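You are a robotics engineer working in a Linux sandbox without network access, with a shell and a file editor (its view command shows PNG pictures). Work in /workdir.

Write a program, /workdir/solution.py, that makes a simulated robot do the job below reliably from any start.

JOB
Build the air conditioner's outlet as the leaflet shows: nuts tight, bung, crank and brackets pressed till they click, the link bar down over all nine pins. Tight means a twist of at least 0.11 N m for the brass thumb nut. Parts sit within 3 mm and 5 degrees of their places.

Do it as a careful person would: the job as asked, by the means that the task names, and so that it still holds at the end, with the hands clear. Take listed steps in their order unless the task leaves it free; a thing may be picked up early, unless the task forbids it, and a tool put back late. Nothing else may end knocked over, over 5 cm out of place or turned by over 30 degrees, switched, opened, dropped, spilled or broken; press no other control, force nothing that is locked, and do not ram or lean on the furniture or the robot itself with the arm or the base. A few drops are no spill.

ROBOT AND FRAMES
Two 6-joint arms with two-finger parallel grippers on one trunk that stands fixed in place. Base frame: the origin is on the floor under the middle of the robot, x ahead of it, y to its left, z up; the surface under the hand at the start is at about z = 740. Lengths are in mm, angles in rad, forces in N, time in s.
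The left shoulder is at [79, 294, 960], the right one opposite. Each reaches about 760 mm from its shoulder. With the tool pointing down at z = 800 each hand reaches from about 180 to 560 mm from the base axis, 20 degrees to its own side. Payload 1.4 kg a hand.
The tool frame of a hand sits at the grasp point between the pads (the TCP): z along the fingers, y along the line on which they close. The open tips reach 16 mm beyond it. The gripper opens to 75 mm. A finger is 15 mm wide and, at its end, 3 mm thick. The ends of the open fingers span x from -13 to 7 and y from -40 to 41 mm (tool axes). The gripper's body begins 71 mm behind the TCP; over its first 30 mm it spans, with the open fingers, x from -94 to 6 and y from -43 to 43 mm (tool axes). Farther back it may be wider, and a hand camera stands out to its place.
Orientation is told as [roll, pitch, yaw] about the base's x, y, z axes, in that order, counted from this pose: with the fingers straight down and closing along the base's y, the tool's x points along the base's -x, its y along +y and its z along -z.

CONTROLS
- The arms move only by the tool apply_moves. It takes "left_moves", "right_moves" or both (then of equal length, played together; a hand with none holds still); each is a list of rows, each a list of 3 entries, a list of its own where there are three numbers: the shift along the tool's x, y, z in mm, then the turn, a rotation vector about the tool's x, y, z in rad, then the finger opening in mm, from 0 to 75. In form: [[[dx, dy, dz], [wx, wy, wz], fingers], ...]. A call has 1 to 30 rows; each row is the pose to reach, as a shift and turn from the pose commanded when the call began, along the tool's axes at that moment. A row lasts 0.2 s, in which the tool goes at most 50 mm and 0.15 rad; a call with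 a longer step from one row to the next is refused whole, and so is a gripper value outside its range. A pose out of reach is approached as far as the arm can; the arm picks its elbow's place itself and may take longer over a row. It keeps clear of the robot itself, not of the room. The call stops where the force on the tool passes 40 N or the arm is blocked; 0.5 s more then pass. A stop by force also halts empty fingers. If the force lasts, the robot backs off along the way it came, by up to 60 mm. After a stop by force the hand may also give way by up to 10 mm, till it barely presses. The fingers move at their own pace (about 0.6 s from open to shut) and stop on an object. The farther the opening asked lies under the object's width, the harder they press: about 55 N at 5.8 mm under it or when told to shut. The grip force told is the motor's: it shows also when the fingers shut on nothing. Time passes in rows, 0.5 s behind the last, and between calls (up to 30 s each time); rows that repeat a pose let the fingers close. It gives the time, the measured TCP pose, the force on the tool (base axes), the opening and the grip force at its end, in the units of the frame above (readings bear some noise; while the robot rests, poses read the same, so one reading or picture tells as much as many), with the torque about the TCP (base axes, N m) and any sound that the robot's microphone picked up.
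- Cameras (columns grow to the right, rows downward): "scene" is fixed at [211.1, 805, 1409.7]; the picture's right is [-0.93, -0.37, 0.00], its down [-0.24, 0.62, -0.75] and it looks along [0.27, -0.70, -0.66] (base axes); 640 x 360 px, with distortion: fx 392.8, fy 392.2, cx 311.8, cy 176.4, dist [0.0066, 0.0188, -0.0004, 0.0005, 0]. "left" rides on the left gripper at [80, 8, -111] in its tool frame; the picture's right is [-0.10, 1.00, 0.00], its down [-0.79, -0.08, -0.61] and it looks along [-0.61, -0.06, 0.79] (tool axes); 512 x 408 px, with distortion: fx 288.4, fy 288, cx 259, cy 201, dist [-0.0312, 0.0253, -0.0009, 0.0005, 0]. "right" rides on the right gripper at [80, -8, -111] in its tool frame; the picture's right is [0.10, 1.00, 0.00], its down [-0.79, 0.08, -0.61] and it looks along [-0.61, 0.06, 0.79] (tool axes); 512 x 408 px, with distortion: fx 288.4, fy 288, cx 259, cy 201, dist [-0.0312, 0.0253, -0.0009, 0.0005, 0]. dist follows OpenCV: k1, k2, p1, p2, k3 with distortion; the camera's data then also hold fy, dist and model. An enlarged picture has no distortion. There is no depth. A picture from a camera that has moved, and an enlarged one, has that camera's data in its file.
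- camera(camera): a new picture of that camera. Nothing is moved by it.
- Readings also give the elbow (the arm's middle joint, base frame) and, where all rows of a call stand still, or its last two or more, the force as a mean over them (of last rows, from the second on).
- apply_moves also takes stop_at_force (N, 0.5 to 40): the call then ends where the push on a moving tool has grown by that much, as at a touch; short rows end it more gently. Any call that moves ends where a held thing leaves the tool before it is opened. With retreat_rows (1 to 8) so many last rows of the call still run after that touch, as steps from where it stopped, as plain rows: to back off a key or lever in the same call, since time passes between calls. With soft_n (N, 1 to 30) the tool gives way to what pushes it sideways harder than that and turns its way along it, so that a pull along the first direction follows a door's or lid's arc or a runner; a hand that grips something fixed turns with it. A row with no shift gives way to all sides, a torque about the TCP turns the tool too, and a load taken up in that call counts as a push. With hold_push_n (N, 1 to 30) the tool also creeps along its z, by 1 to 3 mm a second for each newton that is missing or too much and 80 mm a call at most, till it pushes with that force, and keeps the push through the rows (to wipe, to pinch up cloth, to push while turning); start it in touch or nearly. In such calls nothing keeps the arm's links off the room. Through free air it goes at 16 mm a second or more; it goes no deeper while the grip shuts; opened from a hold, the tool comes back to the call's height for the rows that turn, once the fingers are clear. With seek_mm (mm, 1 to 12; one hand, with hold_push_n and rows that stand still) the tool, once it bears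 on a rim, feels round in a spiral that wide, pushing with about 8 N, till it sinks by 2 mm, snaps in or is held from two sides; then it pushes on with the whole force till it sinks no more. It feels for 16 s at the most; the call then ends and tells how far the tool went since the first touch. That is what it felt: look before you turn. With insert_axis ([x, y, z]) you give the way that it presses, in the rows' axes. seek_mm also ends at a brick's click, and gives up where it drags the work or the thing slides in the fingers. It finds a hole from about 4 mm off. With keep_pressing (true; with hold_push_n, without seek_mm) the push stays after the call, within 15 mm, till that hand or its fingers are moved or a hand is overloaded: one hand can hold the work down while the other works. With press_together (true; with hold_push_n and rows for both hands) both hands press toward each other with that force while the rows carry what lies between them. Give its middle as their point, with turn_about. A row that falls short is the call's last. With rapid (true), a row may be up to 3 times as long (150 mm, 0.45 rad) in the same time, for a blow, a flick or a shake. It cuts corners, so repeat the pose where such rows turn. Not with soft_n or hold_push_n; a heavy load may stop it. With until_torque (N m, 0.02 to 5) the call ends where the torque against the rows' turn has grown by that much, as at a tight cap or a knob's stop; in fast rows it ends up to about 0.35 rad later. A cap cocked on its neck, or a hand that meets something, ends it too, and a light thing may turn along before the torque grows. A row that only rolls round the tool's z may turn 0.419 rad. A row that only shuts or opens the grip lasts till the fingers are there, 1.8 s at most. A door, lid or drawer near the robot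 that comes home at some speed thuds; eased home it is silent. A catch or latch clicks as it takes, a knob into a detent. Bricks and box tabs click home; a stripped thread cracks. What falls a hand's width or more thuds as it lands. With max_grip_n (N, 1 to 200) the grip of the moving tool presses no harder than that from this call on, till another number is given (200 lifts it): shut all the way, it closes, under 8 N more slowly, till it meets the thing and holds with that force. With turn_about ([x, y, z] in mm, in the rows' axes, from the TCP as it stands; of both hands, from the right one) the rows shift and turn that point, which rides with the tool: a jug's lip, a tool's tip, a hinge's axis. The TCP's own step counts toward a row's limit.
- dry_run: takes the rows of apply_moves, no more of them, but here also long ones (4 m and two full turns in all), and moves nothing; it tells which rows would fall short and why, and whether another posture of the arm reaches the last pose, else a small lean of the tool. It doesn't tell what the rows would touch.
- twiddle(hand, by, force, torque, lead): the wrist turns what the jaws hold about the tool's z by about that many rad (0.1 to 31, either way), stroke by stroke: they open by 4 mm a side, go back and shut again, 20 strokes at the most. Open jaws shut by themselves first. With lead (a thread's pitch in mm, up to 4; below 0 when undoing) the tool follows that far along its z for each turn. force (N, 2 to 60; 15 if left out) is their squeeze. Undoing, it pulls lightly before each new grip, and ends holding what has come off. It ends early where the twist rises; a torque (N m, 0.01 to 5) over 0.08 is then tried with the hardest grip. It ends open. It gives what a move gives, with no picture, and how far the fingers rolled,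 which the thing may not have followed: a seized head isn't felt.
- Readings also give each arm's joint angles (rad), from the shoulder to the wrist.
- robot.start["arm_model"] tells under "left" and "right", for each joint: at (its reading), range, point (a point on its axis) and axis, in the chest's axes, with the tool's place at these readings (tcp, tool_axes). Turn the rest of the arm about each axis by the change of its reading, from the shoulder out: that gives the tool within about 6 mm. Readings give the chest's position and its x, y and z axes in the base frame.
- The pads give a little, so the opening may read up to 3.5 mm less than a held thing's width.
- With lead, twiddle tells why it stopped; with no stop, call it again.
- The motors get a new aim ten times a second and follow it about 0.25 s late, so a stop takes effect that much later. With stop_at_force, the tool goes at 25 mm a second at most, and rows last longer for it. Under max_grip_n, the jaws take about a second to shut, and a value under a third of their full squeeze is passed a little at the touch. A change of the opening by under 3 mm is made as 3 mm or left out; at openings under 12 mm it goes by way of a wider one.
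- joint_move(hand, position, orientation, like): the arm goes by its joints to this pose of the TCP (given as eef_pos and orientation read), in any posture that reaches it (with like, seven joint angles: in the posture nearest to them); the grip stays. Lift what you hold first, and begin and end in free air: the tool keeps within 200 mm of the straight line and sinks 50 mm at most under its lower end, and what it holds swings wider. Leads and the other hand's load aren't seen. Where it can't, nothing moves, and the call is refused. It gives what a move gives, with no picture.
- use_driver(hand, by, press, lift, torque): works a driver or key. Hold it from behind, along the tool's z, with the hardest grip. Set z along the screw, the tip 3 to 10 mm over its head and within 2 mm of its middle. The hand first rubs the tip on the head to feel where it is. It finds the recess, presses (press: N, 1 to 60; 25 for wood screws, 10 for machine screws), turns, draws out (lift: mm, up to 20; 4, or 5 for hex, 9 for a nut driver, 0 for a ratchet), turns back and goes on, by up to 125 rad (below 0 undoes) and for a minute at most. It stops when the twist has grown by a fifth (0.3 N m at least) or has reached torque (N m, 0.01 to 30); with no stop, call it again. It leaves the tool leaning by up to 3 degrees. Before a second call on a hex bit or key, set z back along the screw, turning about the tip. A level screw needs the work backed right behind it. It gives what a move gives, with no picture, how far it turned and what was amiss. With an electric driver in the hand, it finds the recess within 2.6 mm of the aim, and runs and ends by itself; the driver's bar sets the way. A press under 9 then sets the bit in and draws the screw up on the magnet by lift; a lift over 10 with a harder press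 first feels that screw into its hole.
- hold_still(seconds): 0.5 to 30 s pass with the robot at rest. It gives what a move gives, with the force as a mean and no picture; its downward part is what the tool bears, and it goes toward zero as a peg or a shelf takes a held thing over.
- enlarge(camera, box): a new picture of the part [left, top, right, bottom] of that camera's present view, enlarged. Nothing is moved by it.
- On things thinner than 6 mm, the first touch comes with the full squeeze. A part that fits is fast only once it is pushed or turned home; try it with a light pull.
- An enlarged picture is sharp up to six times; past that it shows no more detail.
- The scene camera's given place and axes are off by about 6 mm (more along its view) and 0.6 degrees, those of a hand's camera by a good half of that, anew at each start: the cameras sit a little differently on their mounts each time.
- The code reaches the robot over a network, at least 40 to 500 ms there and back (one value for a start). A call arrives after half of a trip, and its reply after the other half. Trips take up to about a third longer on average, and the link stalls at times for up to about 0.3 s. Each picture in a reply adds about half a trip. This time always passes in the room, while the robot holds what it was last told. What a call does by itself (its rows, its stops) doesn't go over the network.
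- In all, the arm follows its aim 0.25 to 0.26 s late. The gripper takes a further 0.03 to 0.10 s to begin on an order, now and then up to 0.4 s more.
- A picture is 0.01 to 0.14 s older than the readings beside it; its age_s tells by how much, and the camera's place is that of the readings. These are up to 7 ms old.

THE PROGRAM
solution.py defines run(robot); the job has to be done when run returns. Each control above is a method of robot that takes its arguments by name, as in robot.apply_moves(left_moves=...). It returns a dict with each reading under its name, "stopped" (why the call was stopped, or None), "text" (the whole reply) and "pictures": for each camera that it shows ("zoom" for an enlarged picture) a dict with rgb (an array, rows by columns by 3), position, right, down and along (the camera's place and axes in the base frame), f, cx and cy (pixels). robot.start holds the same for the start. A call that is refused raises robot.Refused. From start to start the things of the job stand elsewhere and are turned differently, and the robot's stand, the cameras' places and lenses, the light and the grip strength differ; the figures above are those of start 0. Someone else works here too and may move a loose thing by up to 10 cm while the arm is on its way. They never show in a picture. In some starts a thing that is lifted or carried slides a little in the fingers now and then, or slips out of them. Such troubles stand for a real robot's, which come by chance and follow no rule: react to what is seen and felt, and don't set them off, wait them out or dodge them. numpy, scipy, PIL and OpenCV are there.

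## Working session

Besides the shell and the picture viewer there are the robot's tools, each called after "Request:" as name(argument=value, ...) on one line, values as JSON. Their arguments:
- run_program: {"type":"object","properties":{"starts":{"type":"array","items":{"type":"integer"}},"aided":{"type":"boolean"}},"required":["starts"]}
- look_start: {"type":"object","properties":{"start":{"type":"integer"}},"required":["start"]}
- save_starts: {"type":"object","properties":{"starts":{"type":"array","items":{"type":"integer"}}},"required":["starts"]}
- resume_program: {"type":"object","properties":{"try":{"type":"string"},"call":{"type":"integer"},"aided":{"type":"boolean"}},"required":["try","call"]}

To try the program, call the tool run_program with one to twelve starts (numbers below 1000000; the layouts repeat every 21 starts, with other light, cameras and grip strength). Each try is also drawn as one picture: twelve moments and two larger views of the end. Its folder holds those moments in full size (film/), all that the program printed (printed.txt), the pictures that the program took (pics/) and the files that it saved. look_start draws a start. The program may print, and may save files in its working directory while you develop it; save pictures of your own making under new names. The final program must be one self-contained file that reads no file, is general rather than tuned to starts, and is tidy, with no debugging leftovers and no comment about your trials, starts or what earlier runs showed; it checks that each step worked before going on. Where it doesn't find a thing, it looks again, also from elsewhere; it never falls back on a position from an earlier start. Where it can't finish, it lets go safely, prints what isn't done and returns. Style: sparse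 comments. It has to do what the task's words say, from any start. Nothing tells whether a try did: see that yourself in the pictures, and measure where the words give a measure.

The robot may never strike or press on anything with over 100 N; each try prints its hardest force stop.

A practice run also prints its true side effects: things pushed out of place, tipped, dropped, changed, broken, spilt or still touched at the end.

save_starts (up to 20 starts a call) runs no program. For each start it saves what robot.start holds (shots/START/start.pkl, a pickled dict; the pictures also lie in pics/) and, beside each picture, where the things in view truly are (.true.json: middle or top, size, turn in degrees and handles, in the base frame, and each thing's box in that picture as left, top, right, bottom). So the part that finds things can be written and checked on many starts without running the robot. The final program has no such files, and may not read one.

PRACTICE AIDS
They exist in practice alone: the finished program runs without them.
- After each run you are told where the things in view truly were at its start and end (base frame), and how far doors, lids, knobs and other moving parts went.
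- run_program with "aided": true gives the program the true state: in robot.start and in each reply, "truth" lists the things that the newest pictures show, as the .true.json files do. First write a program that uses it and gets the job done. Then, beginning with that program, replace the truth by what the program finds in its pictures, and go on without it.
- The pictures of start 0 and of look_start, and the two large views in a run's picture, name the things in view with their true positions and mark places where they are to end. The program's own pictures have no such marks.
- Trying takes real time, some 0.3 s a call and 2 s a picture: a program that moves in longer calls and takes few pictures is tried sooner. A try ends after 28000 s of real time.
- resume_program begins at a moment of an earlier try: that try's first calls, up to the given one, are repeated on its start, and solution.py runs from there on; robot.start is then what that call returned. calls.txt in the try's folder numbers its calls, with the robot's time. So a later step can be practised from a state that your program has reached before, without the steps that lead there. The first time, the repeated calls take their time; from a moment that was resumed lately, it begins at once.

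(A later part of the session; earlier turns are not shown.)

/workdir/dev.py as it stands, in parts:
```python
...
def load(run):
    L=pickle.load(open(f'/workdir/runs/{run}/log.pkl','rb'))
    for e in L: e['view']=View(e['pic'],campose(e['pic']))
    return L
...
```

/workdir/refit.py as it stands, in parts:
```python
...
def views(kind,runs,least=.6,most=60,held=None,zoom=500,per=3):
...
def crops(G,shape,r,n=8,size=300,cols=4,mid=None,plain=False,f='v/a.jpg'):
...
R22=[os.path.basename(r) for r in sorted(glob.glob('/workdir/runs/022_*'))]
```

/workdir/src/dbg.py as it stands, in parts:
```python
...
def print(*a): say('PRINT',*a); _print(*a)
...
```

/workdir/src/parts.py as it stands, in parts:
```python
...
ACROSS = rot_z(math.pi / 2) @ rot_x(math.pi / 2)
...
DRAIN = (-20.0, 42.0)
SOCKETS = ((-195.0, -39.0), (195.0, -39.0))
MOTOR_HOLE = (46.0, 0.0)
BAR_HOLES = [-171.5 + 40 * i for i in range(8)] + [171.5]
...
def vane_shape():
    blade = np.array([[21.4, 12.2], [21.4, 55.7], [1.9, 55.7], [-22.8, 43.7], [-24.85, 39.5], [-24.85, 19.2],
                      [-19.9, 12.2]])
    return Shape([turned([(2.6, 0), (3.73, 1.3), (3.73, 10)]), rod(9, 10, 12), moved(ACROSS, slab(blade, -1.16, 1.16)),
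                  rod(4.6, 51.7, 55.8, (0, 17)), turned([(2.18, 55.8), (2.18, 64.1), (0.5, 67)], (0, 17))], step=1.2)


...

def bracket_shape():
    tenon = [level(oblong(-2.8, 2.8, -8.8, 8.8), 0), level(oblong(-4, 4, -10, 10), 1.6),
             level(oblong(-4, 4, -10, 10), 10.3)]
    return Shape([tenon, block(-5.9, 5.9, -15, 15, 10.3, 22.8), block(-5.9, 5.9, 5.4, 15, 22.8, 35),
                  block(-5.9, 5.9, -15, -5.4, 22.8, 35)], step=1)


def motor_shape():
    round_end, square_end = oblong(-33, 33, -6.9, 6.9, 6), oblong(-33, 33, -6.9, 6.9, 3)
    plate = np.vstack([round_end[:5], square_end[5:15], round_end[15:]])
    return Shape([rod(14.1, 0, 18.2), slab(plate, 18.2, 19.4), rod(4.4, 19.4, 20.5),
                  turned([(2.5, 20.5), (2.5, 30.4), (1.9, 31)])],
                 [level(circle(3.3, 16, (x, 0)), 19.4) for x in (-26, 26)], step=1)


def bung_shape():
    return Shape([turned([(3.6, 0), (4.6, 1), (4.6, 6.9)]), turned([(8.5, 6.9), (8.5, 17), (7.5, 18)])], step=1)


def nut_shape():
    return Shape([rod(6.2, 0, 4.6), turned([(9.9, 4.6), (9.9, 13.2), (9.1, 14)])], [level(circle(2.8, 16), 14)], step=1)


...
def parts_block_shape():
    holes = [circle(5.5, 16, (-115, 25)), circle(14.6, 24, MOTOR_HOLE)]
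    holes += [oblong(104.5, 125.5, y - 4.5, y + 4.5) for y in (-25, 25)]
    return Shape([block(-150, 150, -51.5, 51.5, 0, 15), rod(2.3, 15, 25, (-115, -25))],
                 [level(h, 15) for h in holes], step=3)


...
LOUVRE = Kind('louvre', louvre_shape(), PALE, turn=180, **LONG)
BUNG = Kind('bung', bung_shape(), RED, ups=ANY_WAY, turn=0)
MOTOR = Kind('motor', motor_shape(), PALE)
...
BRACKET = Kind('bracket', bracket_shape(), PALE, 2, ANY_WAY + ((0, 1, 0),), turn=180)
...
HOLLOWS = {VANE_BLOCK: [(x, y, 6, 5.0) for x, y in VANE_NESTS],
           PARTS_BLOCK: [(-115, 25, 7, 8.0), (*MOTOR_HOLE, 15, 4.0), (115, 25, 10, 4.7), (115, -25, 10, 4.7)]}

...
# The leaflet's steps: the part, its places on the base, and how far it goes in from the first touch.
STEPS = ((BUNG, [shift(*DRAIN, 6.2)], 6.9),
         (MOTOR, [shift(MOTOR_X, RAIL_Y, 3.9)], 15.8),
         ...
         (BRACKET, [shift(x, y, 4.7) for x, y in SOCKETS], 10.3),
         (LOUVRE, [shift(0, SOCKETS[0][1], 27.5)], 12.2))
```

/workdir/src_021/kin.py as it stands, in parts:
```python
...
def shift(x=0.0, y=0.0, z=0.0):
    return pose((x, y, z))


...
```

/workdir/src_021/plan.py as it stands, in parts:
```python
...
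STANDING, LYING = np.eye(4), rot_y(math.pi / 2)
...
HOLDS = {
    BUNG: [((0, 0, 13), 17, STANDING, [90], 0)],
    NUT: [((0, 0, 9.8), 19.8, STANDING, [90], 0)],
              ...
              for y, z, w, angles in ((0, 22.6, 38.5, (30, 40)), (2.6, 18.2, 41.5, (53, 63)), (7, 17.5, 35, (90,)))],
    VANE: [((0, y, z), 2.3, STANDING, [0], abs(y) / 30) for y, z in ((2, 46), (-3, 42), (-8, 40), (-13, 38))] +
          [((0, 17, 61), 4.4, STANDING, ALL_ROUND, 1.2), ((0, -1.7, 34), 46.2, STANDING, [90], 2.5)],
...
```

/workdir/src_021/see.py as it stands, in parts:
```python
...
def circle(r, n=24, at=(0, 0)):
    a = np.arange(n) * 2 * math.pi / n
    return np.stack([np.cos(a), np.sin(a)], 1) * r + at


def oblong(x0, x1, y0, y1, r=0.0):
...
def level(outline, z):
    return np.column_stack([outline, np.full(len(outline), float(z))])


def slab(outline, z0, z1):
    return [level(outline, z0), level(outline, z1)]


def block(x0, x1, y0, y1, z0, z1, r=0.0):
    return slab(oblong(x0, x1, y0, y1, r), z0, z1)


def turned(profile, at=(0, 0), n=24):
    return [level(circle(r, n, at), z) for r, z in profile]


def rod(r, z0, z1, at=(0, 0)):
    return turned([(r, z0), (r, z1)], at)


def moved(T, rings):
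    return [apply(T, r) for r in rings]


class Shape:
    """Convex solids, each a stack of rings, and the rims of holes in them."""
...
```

```bash
cd /workdir && cat src/kin.py; cat t_plan.py; cat mock.py; tail -n +12 v/tplan.txt; ps aux | grep t_plan | head -3
```

```text
import collections
import contextlib
import copy
import math
import numpy as np
import cv2
from scipy.spatial.transform import Rotation

DEG = math.pi / 180
TABLE = 740.0
MM_DEG = np.array([1, 1, 1, DEG, DEG, DEG])
UP = np.array([0.0, 0.0, 1.0])
SIDE = {'left': 1.0, 'right': -1.0}


# ---------------------------------------------------------------- poses

def vec(*a):
    return np.array(a, float)


def unit(v):
    return v / max(np.linalg.norm(v), 1e-12)


def wrap(a, period=2 * math.pi):
    return (a + period / 2) % period - period / 2


def pose(p=(0, 0, 0), R=None):
    T = np.eye(4)
    T[:3, 3] = p
    if R is not None:
        T[:3, :3] = R
    return T


def shift(x=0.0, y=0.0, z=0.0):
    return pose((x, y, z))


def rot_x(a):
    c, s = math.cos(a), math.sin(a)
    return np.array([[1, 0, 0, 0], [0, c, -s, 0], [0, s, c, 0], [0, 0, 0, 1.0]])


def rot_y(a):
    c, s = math.cos(a), math.sin(a)
    return np.array([[c, 0, s, 0], [0, 1, 0, 0], [-s, 0, c, 0], [0, 0, 0, 1.0]])


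def rot_z(a):
    c, s = math.cos(a), math.sin(a)
    return np.array([[c, -s, 0, 0], [s, c, 0, 0], [0, 0, 1, 0], [0, 0, 0, 1.0]])


def inv(T):
    return pose(-T[:3, :3].T @ T[:3, 3], T[:3, :3].T)


def apply(T, pts):
    return np.asarray(pts, float) @ T[:3, :3].T + T[:3, 3]


def exp(x):
    return pose(x[:3], cv2.Rodrigues(np.array(x[3:6], float))[0])


def log(T):
    return np.concatenate([T[:3, 3], Rotation.from_matrix(T[:3, :3]).as_rotvec()])


def gap(A, B):
    d = log(inv(A) @ B)
    return np.linalg.norm(d[:3]), np.linalg.norm(d[3:])


def heading(T):
    return math.atan2(T[1, 0], T[0, 0])


def raised(T, dz):
    return shift(z=dz) @ T


def tilt(T):
    return math.acos(min(abs(T[2, 2]), 1))


DOWN = rot_y(math.pi)


def aimed(p, yaw=0.0, pitch=0.0, roll=0.0):
    """A tool pose, in degrees from pointing straight down; pitch lowers the camera's side."""
    return pose(p) @ rot_z(yaw * DEG) @ rot_y(-pitch * DEG) @ rot_x(roll * DEG) @ DOWN


# ---------------------------------------------------------------- kinematics

Q_LOW = vec(-2.58, -1.536, 0.24, -1.536, -1.536, -2.059)
Q_HIGH = vec(2.58, 2.059, 3.054, 1.536, 1.536, 2.059)
UPPER, FORE, BEND = 264.0, math.hypot(245, 60), math.atan2(60, 245)
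LEAST_BEND = 0.2


def root(hand):
    return vec(60, 300 * SIDE[hand], 960)


def shoulder_distance(hand, p):
    return np.linalg.norm((p - root(hand))[:2])


def nearest_hand(p):
    return 'left' if p[1] > 0 else 'right'


def frames(hand, q):
    a = pose(root(hand)) @ rot_z(q[0])
    b = a @ shift(x=20) @ rot_y(q[1])
    c = b @ shift(z=UPPER) @ rot_y(q[2])
    d = c @ shift(-60, 0, 245) @ rot_y(q[3])
    e = d @ shift(z=74) @ rot_x(q[4])
    f = e @ rot_z(q[5])
    return a, b, c, d, e, f, f @ shift(44, 0, 166.3)


def forward(hand, q):
    return frames(hand, q)[-1]


def joints(hand, T):
    """Joint angles that give the tool pose or poses T; where it is too far, the nearly stretched arm."""
    w = T[..., :3, 3] - 166.3 * T[..., :3, 2] - 44 * T[..., :3, 0] - root(hand)
    q1 = np.arctan2(w[..., 1], w[..., 0])
    c, s = np.cos(q1)[..., None], np.sin(q1)[..., None]
    ahead, aside, up = c * T[..., 0, :3] + s * T[..., 1, :3], c * T[..., 1, :3] - s * T[..., 0, :3], T[..., 2, :3]
    pitch = np.arctan2(ahead[..., 2], up[..., 2]) % (2 * math.pi)
    r = np.hypot(w[..., 0], w[..., 1]) - 20 - 74 * np.sin(pitch)
    z = w[..., 2] - 74 * np.cos(pitch)
    e = np.arccos(np.clip((r * r + z * z - UPPER ** 2 - FORE ** 2) / (2 * UPPER * FORE), -1, math.cos(LEAST_BEND)))
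    q2 = np.arctan2(r, z) - np.arctan2(FORE * np.sin(e), UPPER + FORE * np.cos(e))
    return np.stack([q1, q2, e + BEND, pitch - q2 - e - BEND, -np.arcsin(np.clip(aside[..., 2], -1, 1)),
                     np.arctan2(aside[..., 0], aside[..., 1])], -1)


def slack(q):
    """How far (rad) a posture is from the nearest joint limit or the stretched arm."""
    room = np.minimum(q - Q_LOW, Q_HIGH - q)
    room[..., 2] = 0.5 * (room[..., 2] - LEAST_BEND)
    return room.min(-1)


def read_joints(hand, reply):
    a = reply[hand + '_joint angles']
    s = -SIDE[hand]
    return vec(s * a[0], a[1], a[3], a[4], s * (a[5] - math.pi / 2), s * a[6])


def read_pose(hand, reply):
    R = Rotation.from_euler('xyz', reply[hand + '_orientation']).as_matrix()
    return pose(reply[hand + '_eef_pos'], R) @ DOWN


def camera_pose(picture):
    axes = np.array([picture['right'], picture['down'], picture['along']]).T
    return pose(picture['position'], Rotation.from_matrix(axes).as_matrix())
from off import *
def scene(s):
    B=Belief(startof(runof(s))); S=Scene(B); K={k.name:k for k in KINDS}
    for n,T in pickle.load(open(f'v/scene{s}.pkl','rb')):
        if n in K: t=Thing(K[n],T); S.things.append(t); B.put(t,T,(1,)*6)
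        else: setattr(S,n,T)
    for t in S.things:
        if t.kind in SMALL and abs(t.T[2,2])>.98: t.T=shift(*t.T[:3,3])@rot_z(heading(t.T))@(np.eye(4) if t.T[2,2]>0 else rot_x(math.pi))
        if t.kind in SMALL:
            r=min(t.kind.rests,key=lambda r:np.linalg.norm(r[2,:3]-upright(t.kind,t.T)[2,:3])); t.T=upright(t.kind,t.T); d=t.T@inv(r); t.T=pose(d[:3,3])@rot_z(heading(d))@r
            low=apply(t.T,t.kind.shape.corners)[:,2].min(); fl=min((f for f,_ in S.floors(t.middle())),key=lambda f:abs(f-low)); t.T=raised(t.T,fl-low)
        if t.kind in(BAR,LOUVRE): t.T=shift(*t.T[:2,3],758)@rot_z(heading(t.T))
    S.base=S.all(BASE)[0]; return S
def tilt(T): return math.acos(min(1,-T[2,2]))/DEG
def one(s):
    S=scene(s); P=Planner(S); P.grips=GR; out=[]; t0=time.time()
    for kind,seats,entry in STEPS:
        for i,seat in enumerate(seats):
            goal=Site(seat,S.base,entry,0); L=S.loose(kind)
            if not L: out.append(kind.name+' NONE'); continue
            c=[P.leg(t,goal,detours=False) for t in L] if len(L)>1 else [None]
            t=min(zip(L,c),key=lambda tc:(tc[1].cost if tc[1] else 99+gap(tc[0].T,P.world(goal))[0]))[0]; txt=kind.name[:3]+':'
            for n in range(5):
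                leg=P.leg(t,goal,seats[i+1:])
                if leg is None:
                    rel=P.relief(t); txt+='FAIL(%s%s@%s)'%('pick'*int(P.prices(rel,kind,upright(kind,t.T))[0].min()==np.inf),'place'*int(P.prices(rel,kind,P.world(goal))[0].min()==np.inf),t.T[:3,3].round()); break
                A=t.T@leg.G; t.T=P.world(leg.site)@leg.onto; txt+='%s%.0f/%.0f%s '%(leg.hand[0],tilt(A),tilt(t.T@leg.G),'p' if kind is VANE and leg.width>4 or kind is BAR and leg.width>20 else '')
                if leg.site is goal: break
            t.seat=seat; out.append(txt.strip().replace(' ',','))
    return f'{s} {time.time()-t0:.0f}s '+' '.join(out)
t0=time.time(); GR={k:Grips(k) for k in HOLDS}
if __name__=='__main__':
    print(time.time()-t0,len(CLOUD),{k.name:len(g.G) for k,g in GR.items()})
    from multiprocessing import Pool
    cv2.setNumThreads(1)
    for r in Pool(2).imap(one,[int(a) for a in sys.argv[1:]] or range(20)): print(r,flush=True)
"""python mock.py start [steps] [trouble]: crude stand-in for the robot, to shake out logic errors"""
import sys,os,pickle
os.environ['OMP_NUM_THREADS']='1'
START=int(sys.argv[1]); STEPSEL=eval(sys.argv[2]) if len(sys.argv)>2 else None; TROUBLE=float(sys.argv[3]) if len(sys.argv)>3 else 0
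sys.argv=sys.argv[:1]
import t_plan
S0=t_plan.scene(START%21 if START%21<20 else 0); LAY=[(t.kind.name,t.T) for t in S0.things]; OUTL=S0.outline
d=f'/tmp/mock{START}'; os.system(f'rm -rf {d}'); os.makedirs(d); os.chdir(d)
exec(compile(''.join(open(f'/workdir/src/{f}.py').read() for f in 'kin see parts belief arm scene plan job dbg'.split()),'all.py','exec'))
open('all.py','w').write(''.join(open(f'/workdir/src/{f}.py').read() for f in 'kin see parts belief arm scene plan job dbg'.split()))
cv2.setNumThreads(1)
RGB={PALE:(215,215,212),DARK:(34,34,36),WOOD:(150,105,62),BRASS:(190,150,45),ORANGE:(230,110,20),RED:(190,30,30),BLUE:(30,90,190)}
def ONLY(st): return STEPSEL
class Mock:
    class Refused(Exception): pass
    def __init__(s):
        s.rng=np.random.default_rng(START); st=pickle.load(open(f'/workdir/shots/{START%21}/start.pkl','rb')); K={k.name:k for k in KINDS}
        s.things=[Thing(K[n],T) for n,T in LAY]; s.base=[t for t in s.things if t.kind is BASE][0]
        s.base.T=shift(*s.base.T[:2,3],740)@rot_z(heading(s.base.T))
        s.B=Belief(st); s.B.x=s.B.x+.7*np.linalg.cholesky(s.B.P+1e-14*np.eye(84))@s.rng.standard_normal(84)
        for h in SIDE: s.B.x[s.B.part(h,Belief.LOCAL)]=0
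        s.T={h:read_pose(h,st) for h in SIDE}; s.op={h:75. for h in SIDE}; s.held={h:None for h in SIDE}; s.F={h:np.zeros(3) for h in SIDE}; s.t=0; s.pic0=st['pictures']; s.cmd=dict(s.T)
        s.start=dict(s.reply(),pictures=st['pictures'])
    def true(s,h): return s.T[h]@s.B.error(h,joints(h,s.T[h]))
    def reply(s,stopped=None,extra=''):
        r=dict(time=s.t,stopped=stopped,text='time'+extra)
        for h in SIDE:
            q=joints(h,s.T[h]); g=-SIDE[h]
            r.update({h+'_eef_pos':s.T[h][:3,3].tolist(),h+'_orientation':Rotation.from_matrix((s.T[h]@DOWN)[:3,:3]).as_euler('xyz').tolist(),h+'_force':s.F[h].tolist(),h+'_ft_torque':[0,0,0],h+'_opening':s.op[h],h+'_grip_force':0,h+'_joint angles':[g*q[0],q[1],0,q[2],q[3],g*q[4]+math.pi/2,g*q[5]]})
        return r
    def seat(s,t):
        for k,seats,e in STEPS0:
            for z in seats:
                if k is t.kind and np.linalg.norm((t.T-s.base.T@z)[:2,3])<2.5: return s.base.T@z
    def floor(s,t):
        z=s.seat(t)
        if z is not None: return z[2,3]-t.T[2,3]+getattr(t,'up',{NUT:5.8,BUNG:3,CRANK:3,BRACKET:3}.get(t.kind,0))
        if t.kind in(BAR,LOUVRE): return 758-t.T[2,3]
        f=740
        for b in s.things:
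            if b.kind in BOARDS:
                p=apply(inv(b.T),t.middle() if t.T[2,2]<.9 else t.T[:3,3])
                if (np.abs(p)<b.kind.high)[:2].all(): f=740+min([BOARDS[b.kind]]+[z for x,y,r,z in HOLLOWS.get(b.kind,()) if math.hypot(p[0]-x,p[1]-y)<r])
        return f-apply(t.T,t.kind.shape.corners)[:,2].min()
    def apply_moves(s,left_moves=None,right_moves=None,until_torque=None,**k):
        h='left' if left_moves else 'right'; rows=left_moves or right_moves; assert 0<len(rows)<=30; A=s.cmd[h]; prev=A; s.t+=.7; extra=''
        for d,w,op in rows:
            T=A@exp(np.r_[d,w]); g=gap(prev,T); assert g[0]<=50 and g[1]<=.15 and 0<=op<=75,('refused',g); prev=T; s.t+=.2
            q=joints(h,T); s.cmd[h]=T; old=s.true(h); s.T[h]=forward(h,np.clip(q,Q_LOW,Q_HIGH)); s.F[h]=np.zeros(3); t=s.held[h]
            if gap(s.T[h],T)[0]>2: say('MOCK short',gap(s.T[h],T)); s.cmd[h]=s.T[h]
            if t:
                t.T=s.true(h)@t.G; pen=s.floor(t)
                if t.kind is NUT and s.seat(t) is not None and pen>-1 and until_torque:
                    t.up=getattr(t,'up',5.8)+wrap(heading(s.true(h))-heading(old))/2/math.pi
                    if t.up<0: t.up=0; return s.reply('torque','\nstopped: torque')
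                elif pen>0:
                    s.F[h]=vec(0,0,pen*5); t.T=raised(t.T,pen); s.T[h]=raised(s.T[h],pen*.5)
                    if pen>4 and t.kind in CLICKING and s.seat(t) is not None and not hasattr(t,'up'): t.up=0; extra='\nheard: snap'
                elif pen<-30 and s.rng.random()<TROUBLE/100:
                    if s.rng.random()<.5: say('MOCK slide'); t.G=exp(vec(1,0,1,0,.04,0)*s.rng.normal(size=6))@t.G
                    else:
                        say('MOCK drop'); t.T=shift(*t.T[:2,3],800)@rot_z(s.rng.random()*6)@t.kind.rests[min(1,len(t.kind.rests)-1)] if t.kind in SMALL else t.T; t.T=raised(t.T,s.floor(t)); s.held[h]=None; s.op[h]=0; return s.reply('left','\nstopped: the thing left')
            if t and op>s.op[h]+1: t.T=raised(t.T,s.floor(t)); s.held[h]=t=None
            if not t:
                if op<s.op[h]:
                    for c in s.things:
                        if c.kind in HOLDS and np.linalg.norm(c.middle()-s.true(h)[:3,3])<c.kind.radius+20:
                            p=apply(inv(s.true(h))@c.T,c.kind.shape.points); p=p[(np.abs(p[:,1])<s.op[h]/2+1)&(p[:,2]<15.5)&(p[:,2]>-11)&(p[:,0]<7)&(p[:,0]>np.interp(p[:,2],(-11,16),(-26,-5)))]
                            if len(p) and np.ptp(p[:,1])>op: c.G=shift(y=-(p[:,1].max()+p[:,1].min())/2)@inv(s.true(h))@c.T; c.T=s.true(h)@c.G; s.held[h]=c; op=np.ptp(p[:,1])-1.6; break
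                    if s.held[h] is None and op<30 and TROUBLE==0 and op==0: say('MOCK shut on nothing')
                s.op[h]=op
        if not s.held[h] and s.rng.random()<TROUBLE/60:
            c=min((c for c in s.things if c.kind in SMALL and s.seat(c) is None),key=lambda c:gap(c.T,s.T[h])[0],default=None)
            if c and 90<gap(c.T,s.T[h])[0]<250: a=s.rng.random()*6.3; c.T=shift(70*math.cos(a),70*math.sin(a))@c.T; c.T=raised(c.T,s.floor(c)); say('MOCK moved',c.kind.name,c.T[:3,3])
        return s.reply(None,extra)
    def camera(s,camera): return dict(pictures={camera:s.render(camera,(0,0,512,408))})
    def enlarge(s,camera,box): return dict(pictures={'zoom':s.render(camera,box)})
    def render(s,h,box):
        p0=s.pic0[h]; k=512/(box[2]-box[0]); f=p0['f']*k; c=(vec(p0['cx'],p0['cy'])-box[:2])*k; W=s.true(h); C=inv(W@s.B.mount(h)); im=np.full((816,1024,3),120,np.uint8)
        def poly(P,col):
            if P[:,2].min()<8:
                out=[]
                for a,b in zip(P,np.roll(P,-1,0)):
                    if a[2]>=8: out.append(a)
                    if (a[2]>=8)!=(b[2]>=8): out.append(a+(b-a)*(8-a[2])/(b[2]-a[2]))
                P=np.array(out)
            if len(P)>2: cv2.fillConvexPoly(im,np.int32(np.clip(((P[:,:2]/P[:,2:]*f+c)*2-.5),-6e4,6e4)*8),col,cv2.LINE_8,3)
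        def solid(rings,T,col):
            R=apply(C@T,np.array(rings)); mid=R.mean((0,1))
            u=R[...,:2]/np.maximum(R[...,2:],8)*f+c
            if (u.max((0,1))<0).any() or (u.min((0,1))>(512,408)).any(): return
            N=np.roll(R,-1,1); faces=[R[0],R[-1]]+list(np.stack([R[:-1],N[:-1],N[1:],R[1:]],2).reshape(-1,4,3))
            for P in faces:
                n=np.cross(P[len(P)//2]-P[0],P[-len(P)//4]-P[len(P)//4]); n=unit(n)*np.sign(n@(P.mean(0)-mid))
                if n@P[0]<0: poly(P,[x*(.72+.28*(C[:3,:3].T@n)@vec(-.3,.3,.9)) for x in col])
        poly(apply(C,level(OUTL,740)),(85,120,100)); eye=inv(C)[:3,3]; items=[]
        for t in s.things:
            for i,r in enumerate(t.kind.shape.solids):
                m=apply(t.T,np.mean(r,(0,1))); low=t.kind is LEAFLET or t.kind in BOARDS and (i==0 or np.ptp(np.array(r)[...,:2],axis=(0,1)).max()>25)
                items.append((m[2]-1e3*low,r,t.T,RGB[t.kind.colour],None))
            if t.kind.shape.rim.any():
                E=t.kind.shape.edges; E=E[E[:,12]>0]; a=0
                for b in range(len(E)):
                    if np.allclose(E[b,3:6],E[a,:3]):
                        if (t.T[:3,:3]@E[a,6:9])@(eye-t.T[:3,3])>0: items.append((apply(t.T,E[a,:3])[2]+.1-1e3*(t.kind in BOARDS and len(E[a:b])!=19),None,t.T,[x*.4 for x in RGB[t.kind.colour]],E[a:b+1,:3]))
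                        a=min(b+1,len(E)-1)
        items+=[(3000,r,np.eye(4),(25,25,25),None) for r in BEAM.solids]+[(2000+i,r,W,(22,22,24),None) for i,r in enumerate(gripper_solids(s.op[h])[:6])]
        for z,r,T,col,hole in sorted(items,key=lambda i:i[0]): solid(r,T,col) if hole is None else poly(apply(C@T,hole),col)
        im=cv2.resize(im,(512,408),interpolation=cv2.INTER_AREA)+s.rng.normal(0,1.5,(408,512,3)); R=s.T[h]@s.B.told[h]
        return dict(rgb=np.clip(im,0,255).astype(np.uint8),position=R[:3,3],right=R[:3,0],down=R[:3,1],along=R[:3,2],f=f,cx=c[0],cy=c[1])
STEPS0=STEPS
R=Mock(); run(R)
say('TRUE',[(t.kind.name,(log(inv(R.seat(t))@t.T)/MM_DEG).round(1).tolist()) for t in R.things if R.seat(t) is not None])
10 38s bun:r10/10 mot:r0/0 nut:r0/0 nut:FAIL(pick@[,226.,-405.,,740.]) cra:r0/0,r50/40 van:l10/10 van:l10/10 van:l10/10 van:l10/10 van:r0/0p van:l30/30 van:l30/30p van:l10/10p lin:r5/5 bra:r30/30,r50/40,r30/30 bra:r20/20,r40/50 lou:r10/10
11 55s bun:l10/10 mot:r10/10 nut:r0/0 nut:r0/0 cra:FAIL(pick@[,319.,-305.,,747.]) van:l10/10 van:l10/10 van:l10/10 van:l20/20 van:l20/20 van:l10/10 van:l10/10p van:l20/20p lin:l5/5 bra:r20/20,l0/0,l60/30 bra:r20/20,r45/45,r0/0 lou:r10/10
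12 36s bun:r50/50 mot:r40/40 nut:r20/20 nut:r20/20 cra:r30/30,r50/40 van:l10/10 van:l10/10 van:l10/10 van:l10/10 van:l30/30p van:l40/40p van:l10/10p van:l40/40p,l10/10 lin:l15/15 bra:l0/0,l60/30 bra:r10/10,r45/45,r10/10 lou:l10/10
13 22s bun:r30/30 mot:r45/45 nut:r0/0 nut:r0/0 cra:r45/45 van:l20/20 van:l10/10 van:l10/10 van:l0/0p van:r10/10p van:l50/50 van:l40/40p van:l20/20p lin:r25/25 bra:r20/20,l60/30 bra:r0/0,r60/30 lou:r10/10
```

```bash
cd /workdir && cat refit.py; ls /tmp/*.py 2>/dev/null; ls -t /tmp/bash_jobs.*/ | head -3; sed -n 1,110p src/see.py
```

```text
from dev import *
import re
def pics(run): return sorted((f for f in glob.glob(f'/workdir/runs/{run}/pics/*.png') if not os.path.basename(f).startswith('000_')),key=lambda f:int(os.path.basename(f).split('_')[0]))
KN={k.name:k for k in KINDS}
def views(kind,runs,least=.6,most=60,held=None,zoom=500,per=3):
    out=[]
    for run in runs:
        F=[f for f in pickle.load(open(f'/workdir/runs/{run}/fits.pkl','rb')) if f['kind']==kind and f['score']>least and f['amount']>25 and held in(None,f['held'])]
        P=pics(run); seen=[]
        for f in F:
            ray=unit(inv(f['C'])[:3,3])
            if any(ray@r>.985 and h==f['held'] for r,h in seen): continue
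            p=json.load(open(P[f['n']-1][:-3]+'json'))
            if p['f']<zoom: continue
            seen.append((ray,f['held'])); p['rgb']=cv2.imread(P[f['n']-1])[:,:,::-1]; v=View(p,f['mount'])
            v.blocked=silhouette(gripper_solids(f['opening']),v,np.eye(4),2+p['f']/288); v.T=np.eye(4)
            for n,T in f['screens']:
                if n in KN and apply(T,KN[n].middle)[2]<apply(f['C'],KN[kind].middle)[2] and KN[n] in SMALL: v.blocked|=silhouette(KN[n].shape.solids,v,T,2)
            v.name=run[4:]+' %d'%f['n']; out.append([[v],f['C']])
    return out[:most]
def crops(G,shape,r,n=8,size=300,cols=4,mid=None,plain=False,f='v/a.jpg'):
    ims=[]
    for (v,),T in G[:n]:
        m=apply(T,shape.corners.mean(0) if mid is None else mid); uv=v.project(m); h=r*v.f[0]/m[2]; k=size/(2*h)
        M=np.array([[k,0,size/2-k*uv[0]],[0,k,size/2-k*uv[1]]]); im=cv2.warpAffine(v.raw[:,:,::-1],M,(size,size),flags=cv2.INTER_CUBIC); im=(255*(im/255.)**.75).astype(np.uint8)
        if not plain:
            for p in edge_points(shape,v,T)[1]: cv2.circle(im,tuple(np.round((p*k+M[:,2])*8).astype(int)),5,(0,0,255),-1,cv2.LINE_AA,3)
        cv2.putText(im,v.name,(2,12),0,.4,(0,255,255),1); ims.append(im)
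    ims+=[ims[0]*0]*(-len(ims)%cols); cv2.imwrite(f,np.vstack([np.hstack(ims[i:i+cols]) for i in range(0,len(ims),cols)]),[cv2.IMWRITE_JPEG_QUALITY,88])
R22=[os.path.basename(r) for r in sorted(glob.glob('/workdir/runs/022_*'))]
/tmp/a1.py
/tmp/a2.py
/tmp/a3.py
/tmp/a4.py
/tmp/t1.py
/tmp/t2.py
/tmp/t3.py
/tmp/t4.py
/tmp/t5.py
5fc7630ff2f4


# ---------------------------------------------------------------- pictures and edge models

class View:
    """An undistorted picture; T is where its camera is thought to be."""

    def __init__(self, picture, T):
        img = np.ascontiguousarray(picture['rgb'])
        self.f = vec(picture['f'], picture.get('fy', picture['f']))
        self.c = vec(picture['cx'], picture['cy']) - 0.5
        if picture.get('dist') is not None:
            K = np.array([[self.f[0], 0, self.c[0]], [0, self.f[1], self.c[1]], [0, 0, 1]])
            mx, my = cv2.initUndistortRectifyMap(K, np.array(picture['dist'], float), None, K,
                                                 img.shape[1::-1], cv2.CV_32FC1)
            img = cv2.remap(img, mx, my, cv2.INTER_CUBIC, borderMode=cv2.BORDER_REPLICATE)
        self.raw = img
        self.img = cv2.GaussianBlur(img.astype(np.float32), (0, 0), 0.8)
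        self.h, self.w = img.shape[:2]
        self.T = T
        self.blocked = np.zeros((self.h, self.w), bool)
        self.colours = self.load = self._grain = None

    def grain(self):
        """The edges' directions as doubled angles, nearly regardless of their contrast."""
        if self._grain is None:
            gx, gy = (cv2.Sobel(self.img, cv2.CV_32F, *d, scale=1 / 8) for d in ((1, 0), (0, 1)))
            xx, yy, xy = (gx * gx).mean(2), (gy * gy).mean(2), (gx * gy).mean(2)
            self._grain = np.dstack([xx - yy, 2 * xy]) / (xx + yy + 9)[..., None]
        return self._grain * ~self.blocked[..., None]

    def window(self, middle, half, size):
        """The geometry of a square cut from the picture and scaled to size, and its pixels here."""
        cut, scale = copy.copy(self), size / (2 * half)
        cut.f, cut.c, cut.w, cut.h = self.f * scale, (self.c - middle + half) * scale, size, size
        return cut, np.stack(np.meshgrid(*[np.arange(size)] * 2), -1) / scale + middle - half

    def pixels(self, local):
        return local[..., :2] / np.maximum(local[..., 2:], 1.0) * self.f + self.c

    def project(self, pts):
        return self.pixels(apply(inv(self.T), pts))

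    def on_plane(self, uv, z):
        d = (np.asarray(uv, float) - self.c) / self.f
        d = np.concatenate([d, np.ones(d.shape[:-1] + (1,))], -1) @ self.T[:3, :3].T
        return self.T[:3, 3] + d * ((z - self.T[2, 3]) / np.minimum(d[..., 2:], -0.02))

    def free(self, uv, margin=2):
        ok = ((uv > margin) & (uv < vec(self.w, self.h) - 1 - margin)).all(-1)
        i = np.where(ok[..., None], uv + 0.5, 0).astype(int)
        return ok & ~self.blocked[i[..., 1], i[..., 0]]


def sample(img, uv):
    uv = uv.astype(np.float32)
    return cv2.remap(img, uv[..., 0], uv[..., 1], cv2.INTER_LINEAR, borderMode=cv2.BORDER_REPLICATE)


def circle(r, n=24, at=(0, 0)):
    a = np.arange(n) * 2 * math.pi / n
    return np.stack([np.cos(a), np.sin(a)], 1) * r + at


def oblong(x0, x1, y0, y1, r=0.0):
    if r == 0:
        return np.array([[x1, y1], [x0, y1], [x0, y0], [x1, y0]], float)
    mids = [(x1 - r, y1 - r), (x0 + r, y1 - r), (x0 + r, y0 + r), (x1 - r, y0 + r)]
    a = np.arange(5) * math.pi / 8
    return np.concatenate([np.stack([np.cos(a + k * math.pi / 2), np.sin(a + k * math.pi / 2)], 1) * r + m
                           for k, m in enumerate(mids)])


def level(outline, z):
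    return np.column_stack([outline, np.full(len(outline), float(z))])


def slab(outline, z0, z1):
    return [level(outline, z0), level(outline, z1)]


def block(x0, x1, y0, y1, z0, z1, r=0.0):
    return slab(oblong(x0, x1, y0, y1, r), z0, z1)


def turned(profile, at=(0, 0), n=24):
    return [level(circle(r, n, at), z) for r, z in profile]


def rod(r, z0, z1, at=(0, 0)):
    return turned([(r, z0), (r, z1)], at)


def moved(T, rings):
    return [apply(T, r) for r in rings]


class Shape:
    """Convex solids, each a stack of rings, and the rims of holes in them."""

    def __init__(self, solids, holes=(), step=2.0):
        self.solids = solids
        self.hulls = []
        edges = []
        for rings in solids:
            rings = np.array(rings)
            nxt = np.roll(rings, -1, 1)
            side = np.cross(nxt[1:] - rings[:-1], rings[1:] - nxt[:-1])
            side /= np.linalg.norm(side, axis=2, keepdims=True) + 1e-12
            top = unit(np.cross(rings[-1], nxt[-1]).sum(0))
```

```bash
cd /workdir && cat > /tmp/b1.py <<'E'
import sys; sys.path.insert(0,'/workdir')
from refit import *
G=views('bracket',R22)
print(len(G))
crops(G[::2],BRACKET.shape,26,n=8,size=260,plain=True)
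E
python /tmp/b1.py; sed -n 110,316p src/see.py
```

```text
48
            top = unit(np.cross(rings[-1], nxt[-1]).sum(0))
            foot = -unit(np.cross(rings[0], nxt[0]).sum(0))
            n = rings.shape[1]
            faces = np.concatenate([np.tile(foot, (1, n, 1)), side, np.tile(top, (1, n, 1))])
            normals = np.vstack([side.reshape(-1, 3), top, foot])
            self.hulls.append((normals, (rings.reshape(-1, 3) @ normals.T).max(0)))
            for a, b, n1, n2 in ((rings, nxt, faces[:-1], faces[1:]),
                                 (rings[:-1], rings[1:], side, np.roll(side, 1, 1))):
                e = np.concatenate([a, b, n1, n2], 2).reshape(-1, 12)
                edges.append(np.column_stack([e, np.zeros(len(e))]))
        for rim in holes:
            nxt = np.roll(rim, -1, 0)
            n = np.tile(unit(np.cross(rim, nxt).sum(0)), (len(rim), 1))
            edges.append(np.column_stack([rim, nxt, n, n, np.ones(len(rim))]))
        self.edges = E = np.vstack(edges)
        length = np.linalg.norm(E[:, 3:6] - E[:, :3], axis=1)
        count = np.where(length > 0.15, np.ceil(length / step), 0).astype(int)
        self.of = k = np.repeat(np.arange(len(E)), count)
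        self.at = (np.arange(len(k)) - np.repeat(np.cumsum(count) - count, count) + 0.5) / count[k]
        self.tangent = (E[k, 3:6] - E[k, :3]) / length[k, None]
        self.points = E[k, :3] + self.at[:, None] * (E[k, 3:6] - E[k, :3])
        self.length = length[k] / count[k]
        self.n1, self.n2, self.rim = E[k, 6:9], E[k, 9:12], E[k, 12] > 0
        self.crease = (self.n1 * self.n2).sum(1) < 0.85
        self.corners = np.vstack([np.vstack(r) for r in solids])

    def keep(self, which):
        for name in ('of', 'at', 'tangent', 'points', 'length', 'n1', 'n2', 'rim', 'crease'):
            setattr(self, name, getattr(self, name)[which])

    def hides(self, pts, eye, skin=0.12):
        hidden = np.zeros(len(pts), bool)
        for normals, offsets in self.hulls:
            a = pts @ normals.T - offsets + skin
            b = eye @ normals.T - offsets + skin
            t = a / np.where(np.abs(a - b) < 1e-9, 1e-9, a - b)
            enter = np.where(a > 0, np.where(b > 0, 2, t), 0).max(1)
            leave = np.where((b > 0) & (a <= 0), t, 1).min(1)
            hidden |= enter < leave
        return hidden

    def seen(self, eye, outline=False):
        """The edge points that show from eye."""
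        ray = eye - self.points
        f1, f2 = (self.n1 * ray).sum(1) > 0, (self.n2 * ray).sum(1) > 0
        k = np.flatnonzero((f1 != f2) | (f1 & (self.rim | (self.crease & (not outline)))))
        out = (self.n1[k] + self.n2[k]) * 0.15
        return k[~self.hides(self.points[k] + out, eye)], f1 != f2


def disc(r):
    return cv2.getStructuringElement(cv2.MORPH_ELLIPSE, (2 * int(r) + 1,) * 2)


def silhouette(solids, view, T, grow=0, floor=-1e9):
    m = np.zeros((view.h, view.w), np.uint8)
    C = inv(view.T)
    for rings in solids:
        local = apply(C, np.maximum(apply(T, np.vstack(rings)), (-1e9, -1e9, floor)))
        if local[:, 2].min() > 10:
            uv = np.clip(view.pixels(local), -8000, 8000)
            cv2.fillConvexPoly(m, cv2.convexHull(np.round(uv * 16).astype(np.int32)), 1, shift=4)
    return (cv2.dilate(m, disc(grow)) if grow else m) > 0


def edge_points(shape, view, T, outline=False, screens=()):
    """Visible edge points with their pixels and outward normals in the picture."""
    C = inv(view.T) @ T
    eye = inv(C)[:3, 3]
    k, contour = shape.seen(eye, outline)
    P = apply(C, shape.points[k])
    uv = view.pixels(P)
    keep = view.free(uv) & (P[:, 2] > 30)
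    for other, To in screens:
        if keep.any():
            keep[keep] = ~other.hides(apply(inv(To) @ T, shape.points[k[keep]]),
                                      apply(inv(To), view.T[:3, 3]), -0.6)
    k, P, uv = k[keep], P[keep], uv[keep]
    t = view.pixels(P + 0.1 * shape.tangent[k] @ C[:3, :3].T) - uv
    size = np.linalg.norm(t, axis=1) + 1e-9
    n = np.stack([t[:, 1], -t[:, 0]], 1) / size[:, None]
    out = np.where(shape.rim[k, None], np.cross(shape.tangent[k], shape.n1[k]), shape.n1[k] + shape.n2[k])
    n *= np.where(((view.pixels(P + 0.1 * out @ C[:3, :3].T) - uv) * n).sum(1) < 0, -1, 1)[:, None]
    return k, uv, n, size * 10 * shape.length[k], contour[k]


def edge_search(img, uv, n, reach, sign):
    """Offset along n to the likeliest edge, and its strength; sign > 0 asks for darker inside."""
    s = np.arange(-math.ceil(reach) - 2, math.ceil(reach) + 3.0)
    t = np.stack([-n[:, 1], n[:, 0]], 1)
    line = uv[:, None] + s[None, :, None] * n[:, None]
    prof = sum(sample(img, line + d * t[:, None]) for d in (-1.2, 0, 1.2)).reshape(len(uv), len(s), -1) / 3
    g = (prof[:, 2:] - prof[:, :-2]) / 2
    mag = np.sqrt((g * g).mean(2))
    mag = np.where(g.sum(2) * sign[:, None] < 0, 0, mag)
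    mid = mag[:, 1:-1]
    peak = (mid >= mag[:, :-2]) & (mid > mag[:, 2:])
    worth = peak * mid / (mid + 6.0) * np.exp(-0.5 * (s[2:-2] / (0.7 * reach)) ** 2)
    j = worth.argmax(1)
    i = np.arange(len(uv))
    a, b, c = mag[i, j], mag[i, j + 1], mag[i, j + 2]
    return s[j + 2] + np.clip(0.5 * (a - c) / np.minimum(a - 2 * b + c, -1e-6), -0.5, 0.5), b * (worth[i, j] > 0)


class Fit:
    """A pose with its covariance (in the pivot's axes) and the share of edges that agree."""

    def __init__(self, T, cov, score, amount):
        self.T, self.cov, self.score, self.amount = T, cov, score, amount


def fit(shape, views, T0, sigma, pivot=None, reaches=(12, 8, 5, 3, 2), outline=False, dark=0,
        screens=(), start=None):
    """Refines T0 on the pictures' edges; sigma is how far it may be off, in the pivot's axes."""
    P = np.eye(4) if pivot is None else pivot
    sigma = np.asarray(sigma, float)
    prior = np.diag(1 / (sigma * vec(1, 1, 1, DEG, DEG, DEG)) ** 2) if sigma.ndim == 1 else np.linalg.inv(sigma)
    T, H, score, amount = (T0 if start is None else start), prior, 0.0, 0.0
    pts = apply(inv(P), shape.points)
    for reach in reaches:
        found = []
        for view in views:
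            k, uv, n, length, contour = edge_points(shape, view, T, outline, screens)
            if len(k):
                sign = np.where(shape.rim[k], 1 if dark <= 0 else -1, dark * contour)
                d, g = edge_search(view.img, uv, n, reach, sign)
                found.append((view, k, uv + d[:, None] * n, n, np.minimum(length / 6, 1), g, contour | shape.rim[k]))
        if not found:
            return Fit(T, np.linalg.inv(prior), 0.0, 0.0)
        for spread in (0.6 * reach, 0.4 * reach, 0.25 * reach):
            H, b = prior.copy(), -prior @ log(inv(T0 @ P) @ T @ P)
            agree = amount = 0.0
            for view, k, target, n, share, g, sure in found:
                C = inv(view.T) @ T @ P
                X = apply(C, pts[k])
                r = ((target - view.pixels(X)) * n).sum(1)
                a = n * view.f / X[:, 2:]
                a = np.column_stack([a, -(a * X[:, :2]).sum(1) / X[:, 2]]) @ C[:3, :3]
                J = np.column_stack([a, np.cross(pts[k], a)])
                w = share * g * g / (g * g + 9) / (1 + (r / spread) ** 2) ** 2 / max(spread, 0.7) ** 2
                H += J.T @ (J * w[:, None])
                b += J.T @ (w * r)
                agree += (share * sure * (np.abs(r) < 1.5) * (g > 1.5)).sum()
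                amount += (share * sure).sum()
            T = T @ P @ exp(np.linalg.solve(H, b)) @ inv(P)
            score = agree / max(amount, 1e-6)
    return Fit(T, np.linalg.inv(H), score, amount)


def slides(view, uv, n, weight, spread, blur):
    """The shifts in the picture at which these edges find most of their like."""
    far = int(min(3.5 * math.sqrt(np.linalg.eigvalsh(spread)[1]), 200))
    grain = np.pad(cv2.GaussianBlur(view.grain(), (0, 0), blur), ((far, far), (far, far), (0, 0)))
    corner = np.round(uv).astype(int)
    angle = np.column_stack([n[:, 0] ** 2 - n[:, 1] ** 2, 2 * n[:, 0] * n[:, 1]])
    lo = corner.min(0)
    stencil = np.zeros(tuple(np.ptp(corner, axis=0)[::-1] + 1) + (2,), np.float32)
    np.add.at(stencil, tuple((corner - lo).T[::-1]), angle * (weight / weight.sum())[:, None])
    window = grain[lo[1]:lo[1] + len(stencil) + 2 * far, lo[0]:lo[0] + stencil.shape[1] + 2 * far]
    worth = cv2.matchTemplate(np.ascontiguousarray(window, np.float32), stencil, cv2.TM_CCORR)
    d = np.stack(np.meshgrid(*[np.arange(-far, far + 1.0)] * 2), -1)
    worth *= np.exp(-np.einsum('abi,ij,abj->ab', d, np.linalg.inv(spread), d) / 40).astype(np.float32)
    peaks = np.argwhere((worth == cv2.dilate(worth, disc(4))) & (worth >= 0.6 * worth.max()))
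    return [d[p] for p in sorted(map(tuple, peaks), key=lambda p: -worth[p])[:4]]


def locate(shape, view, T, cov, pivot, tint=None, **how):
    """Like fit, but searches as far as cov allows; tint marks the pixels of the shape's colour."""
    def edges(T):
        return edge_points(shape, view, T, how.get('outline', False), how.get('screens', ()))

    def worth(found):
        share = 1.0
        if tint is not None:
            k, uv, n, length, contour = edges(found.T)
            if contour.any():
                inner = (uv - 2.5 * n)[None, contour]
                share = 0.5 + 0.5 * np.average(sample(tint.astype(np.float32), inner)[0], weights=length[contour] + 1e-6)
        return found.score * found.amount ** 0.3 * share

    best, most = Fit(T, cov, 0.0, 0.0), 0.0
    draws = np.random.default_rng(0).standard_normal((4, 6)) @ np.linalg.cholesky(cov).T
    for draw in [np.zeros(6)] + [s * d for d in draws for s in (1, -1)]:
        guess = T @ pivot @ exp(draw) @ inv(pivot)
        k, uv, n, length, contour = edges(guess)
        if len(k) < 8:
            break
        C = inv(view.T) @ guess @ pivot
        pts = apply(inv(pivot), shape.points[k])
        A = np.stack([(view.pixels(apply(C @ exp(d), pts)) - uv) / d.sum() for d in np.diag(0.01 * MM_DEG)], 2)
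        mean = A.mean(0)
        spread = mean @ cov @ mean.T + np.eye(2)
        rest = math.sqrt(np.einsum('pik,kl,pil->p', A - mean, cov, A - mean).mean())
        reach = min(max(2.0 * rest + 2.5, 4.0), 22.0)
        reaches = [reach] + [r for r in (15, 10, 7, 4.5) if r < 0.8 * reach] + [3, 2]
        shifts = []
        if spread.trace() > 4:
            shifts = slides(view, uv, n, length * np.where(contour | shape.rim[k], 1, 0.4), spread, min(1 + 0.6 * rest, 6))
        for d in shifts + [np.zeros(2)] * all(np.hypot(*d) > 3 for d in shifts):
            start = guess @ pivot @ exp(cov @ mean.T @ np.linalg.solve(spread, d)) @ inv(pivot)
            found = fit(shape, [view], T, cov, pivot, reaches, start=start, **how)
            found.worth = worth(found)
            if found.worth > most:
                best, most = found, found.worth
        if best.score > 0.88 or rest < 3:
            break
    return best
```

View /workdir/v/a.jpg

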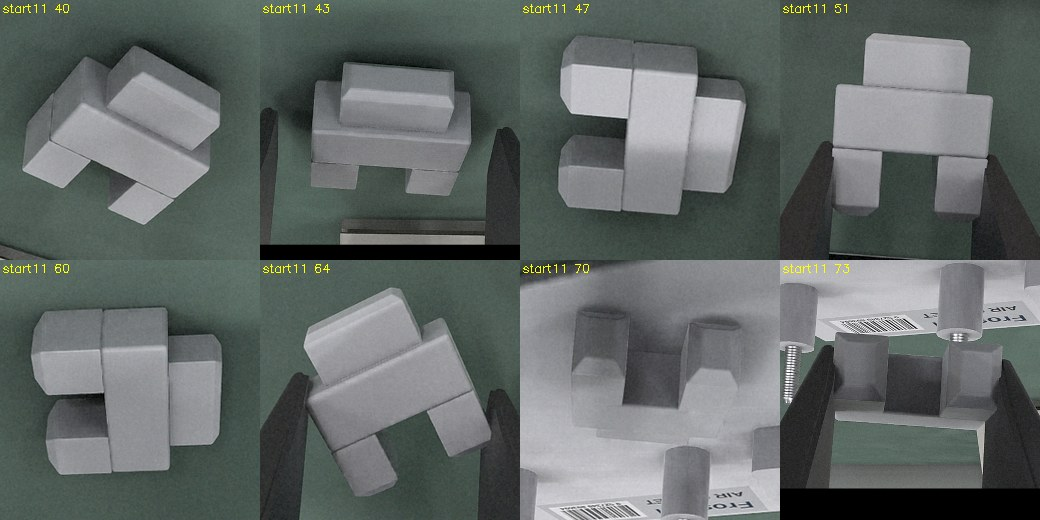

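```bash
cd /workdir && cp -r src src_022 && python - <<'E'
import re
p='src/parts.py'; s=open(p).read()
def rep(a,b):
    global s
    assert a in s,a
    s=s.replace(a,b)
i=s.index('def bracket_shape'); j=s.index('def motor_shape')
s=s[:i]+'''def bracket_shape():
    tenon = [level(oblong(d - 4, 4 - d, d - 10, 10 - d), z) for d, z in ((1.35, 0), (0, 1.3), (0, 10.25))]
    prongs = [[level(oblong(d - 5.9, 5.9 - d, y + d - 4.8, y + 4.8 - d), z) for d, z in ((0, 22.2), (0, 32.9), (2.1, 35))]
              for y in (10.2, -10.2)]
    return Shape([tenon, block(-5.9, 5.9, -15, 15, 10.25, 22.2)] + prongs, step=1)


'''+s[j:]
rep('''turned([(3.6, 0), (4.6, 1), (4.6, 6.9)]), turned([(8.5, 6.9), (8.5, 17), (7.5, 18)])''','''turned([(3.9, 0), (4.95, 1.1), (4.95, 7.5)]), turned([(8.5, 7.5), (8.5, 17.6), (7.5, 18.6)])''')
rep('''rod(6.2, 0, 4.6), turned([(9.9, 4.6), (9.9, 13.2), (9.1, 14)])''','''rod(6.3, 0, 4.75), turned([(9.92, 4.75), (9.92, 13.05), (9.2, 14)])''')
rep('''    blade = np.array([[21.4, 12.2], [21.4, 55.7], [1.9, 55.7], [-22.8, 43.7], [-24.85, 39.5], [-24.85, 19.2],
                      [-19.9, 12.2]])
    return Shape([turned([(2.6, 0), (3.73, 1.3), (3.73, 10)]), rod(9, 10, 12), moved(ACROSS, slab(blade, -1.16, 1.16)),
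                  rod(4.6, 51.7, 55.8, (0, 17)),''','''    blade = np.array([[21.3, 12.1], [21.3, 55.6], [1.9, 55.6], [-22.8, 43.7], [-24.85, 39.5], [-24.85, 19.2],
                      [-19.9, 12.1]])
    return Shape([turned([(2.7, 0), (3.88, 1.3), (3.88, 9.85)]), rod(9, 9.85, 11.85), moved(ACROSS, slab(blade, -1.24, 1.24)),
                  rod(4.6, 52.4, 55.8, (0, 17)),''')
rep('''circle(14.6, 24, MOTOR_HOLE)''','''circle(14.8, 24, MOTOR_HOLE)''')
rep('MOTOR_HOLE = (46.0, 0.0)','MOTOR_HOLE = (45.0, 0.0)')
rep('''block(-150, 150, -51.5, 51.5, 0, 15), rod(2.3, 15, 25, (-115, -25))''','''block(-150, 150, -52, 52, 0, 15, 2.5), rod(2.4, 15, 25, (-115, -25))''')
rep('''(BUNG, [shift(*DRAIN, 6.2)], 6.9)''','''(BUNG, [shift(*DRAIN, 5.6)], 7.5)''')
rep('''(LOUVRE, [shift(0, SOCKETS[0][1], 27.5)], 12.2)''','''(LOUVRE, [shift(0, SOCKETS[0][1], 26.9)], 12.8)''')
rep("(-115, 25, 7, 8.0)","(-115, 25, 7, 7.5)")
open(p,'w').write(s)
p='src/plan.py'; s=open(p).read()
rep("BUNG: [((0, 0, 13), 17,","BUNG: [((0, 0, 13.5), 17,")
rep("((0, y, z), 2.3, STANDING","((0, y, z), 2.5, STANDING")
open(p,'w').write(s)
E
cat > /tmp/b1.py <<'E'
import sys; sys.path.insert(0,'/workdir')
from refit import *
import glob
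for k in ('motor','crank'):
    print(k,[ (r,len([f for f in pickle.load(open(f'/workdir/runs/{r}/fits.pkl','rb')) if f['kind']==k])) for r in R22])
G=views('motor',R22,least=.4)
print(len(G))
crops(G,MOTOR.shape,40,n=6,size=340,cols=3,plain=True)
E
python /tmp/b1.py; tail -n +15 v/tplan.txt
```

```text
motor [('022_start0', 0), ('022_start1', 0), ('022_start11', 0), ('022_start12', 0), ('022_start13', 5), ('022_start16', 0), ('022_start18', 0), ('022_start4', 0), ('022_start5', 0), ('022_start6', 0), ('022_start8', 0), ('022_start9', 13)]
crank [('022_start0', 0), ('022_start1', 0), ('022_start11', 0), ('022_start12', 0), ('022_start13', 0), ('022_start16', 0), ('022_start18', 0), ('022_start4', 0), ('022_start5', 0), ('022_start6', 0), ('022_start8', 0), ('022_start9', 0)]
6
13 22s bun:r30/30 mot:r45/45 nut:r0/0 nut:r0/0 cra:r45/45 van:l20/20 van:l10/10 van:l10/10 van:l0/0p van:r10/10p van:l50/50 van:l40/40p van:l20/20p lin:r25/25 bra:r20/20,l60/30 bra:r0/0,r60/30 lou:r10/10
14 29s bun:r45/45 mot:r0/0 nut:r10/10 nut:r0/0 cra:FAIL(@[,339.,-133.,,746.]) van:l10/10 van:l20/20 van:l10/10 van:l0/0p van:r30/30 van:l30/30 van:l20/20p van:l20/20p lin:l15/15 bra:FAIL(pick@[642.,,80.,746.]) bra:r0/0,r60/30 lou:l10/10
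```

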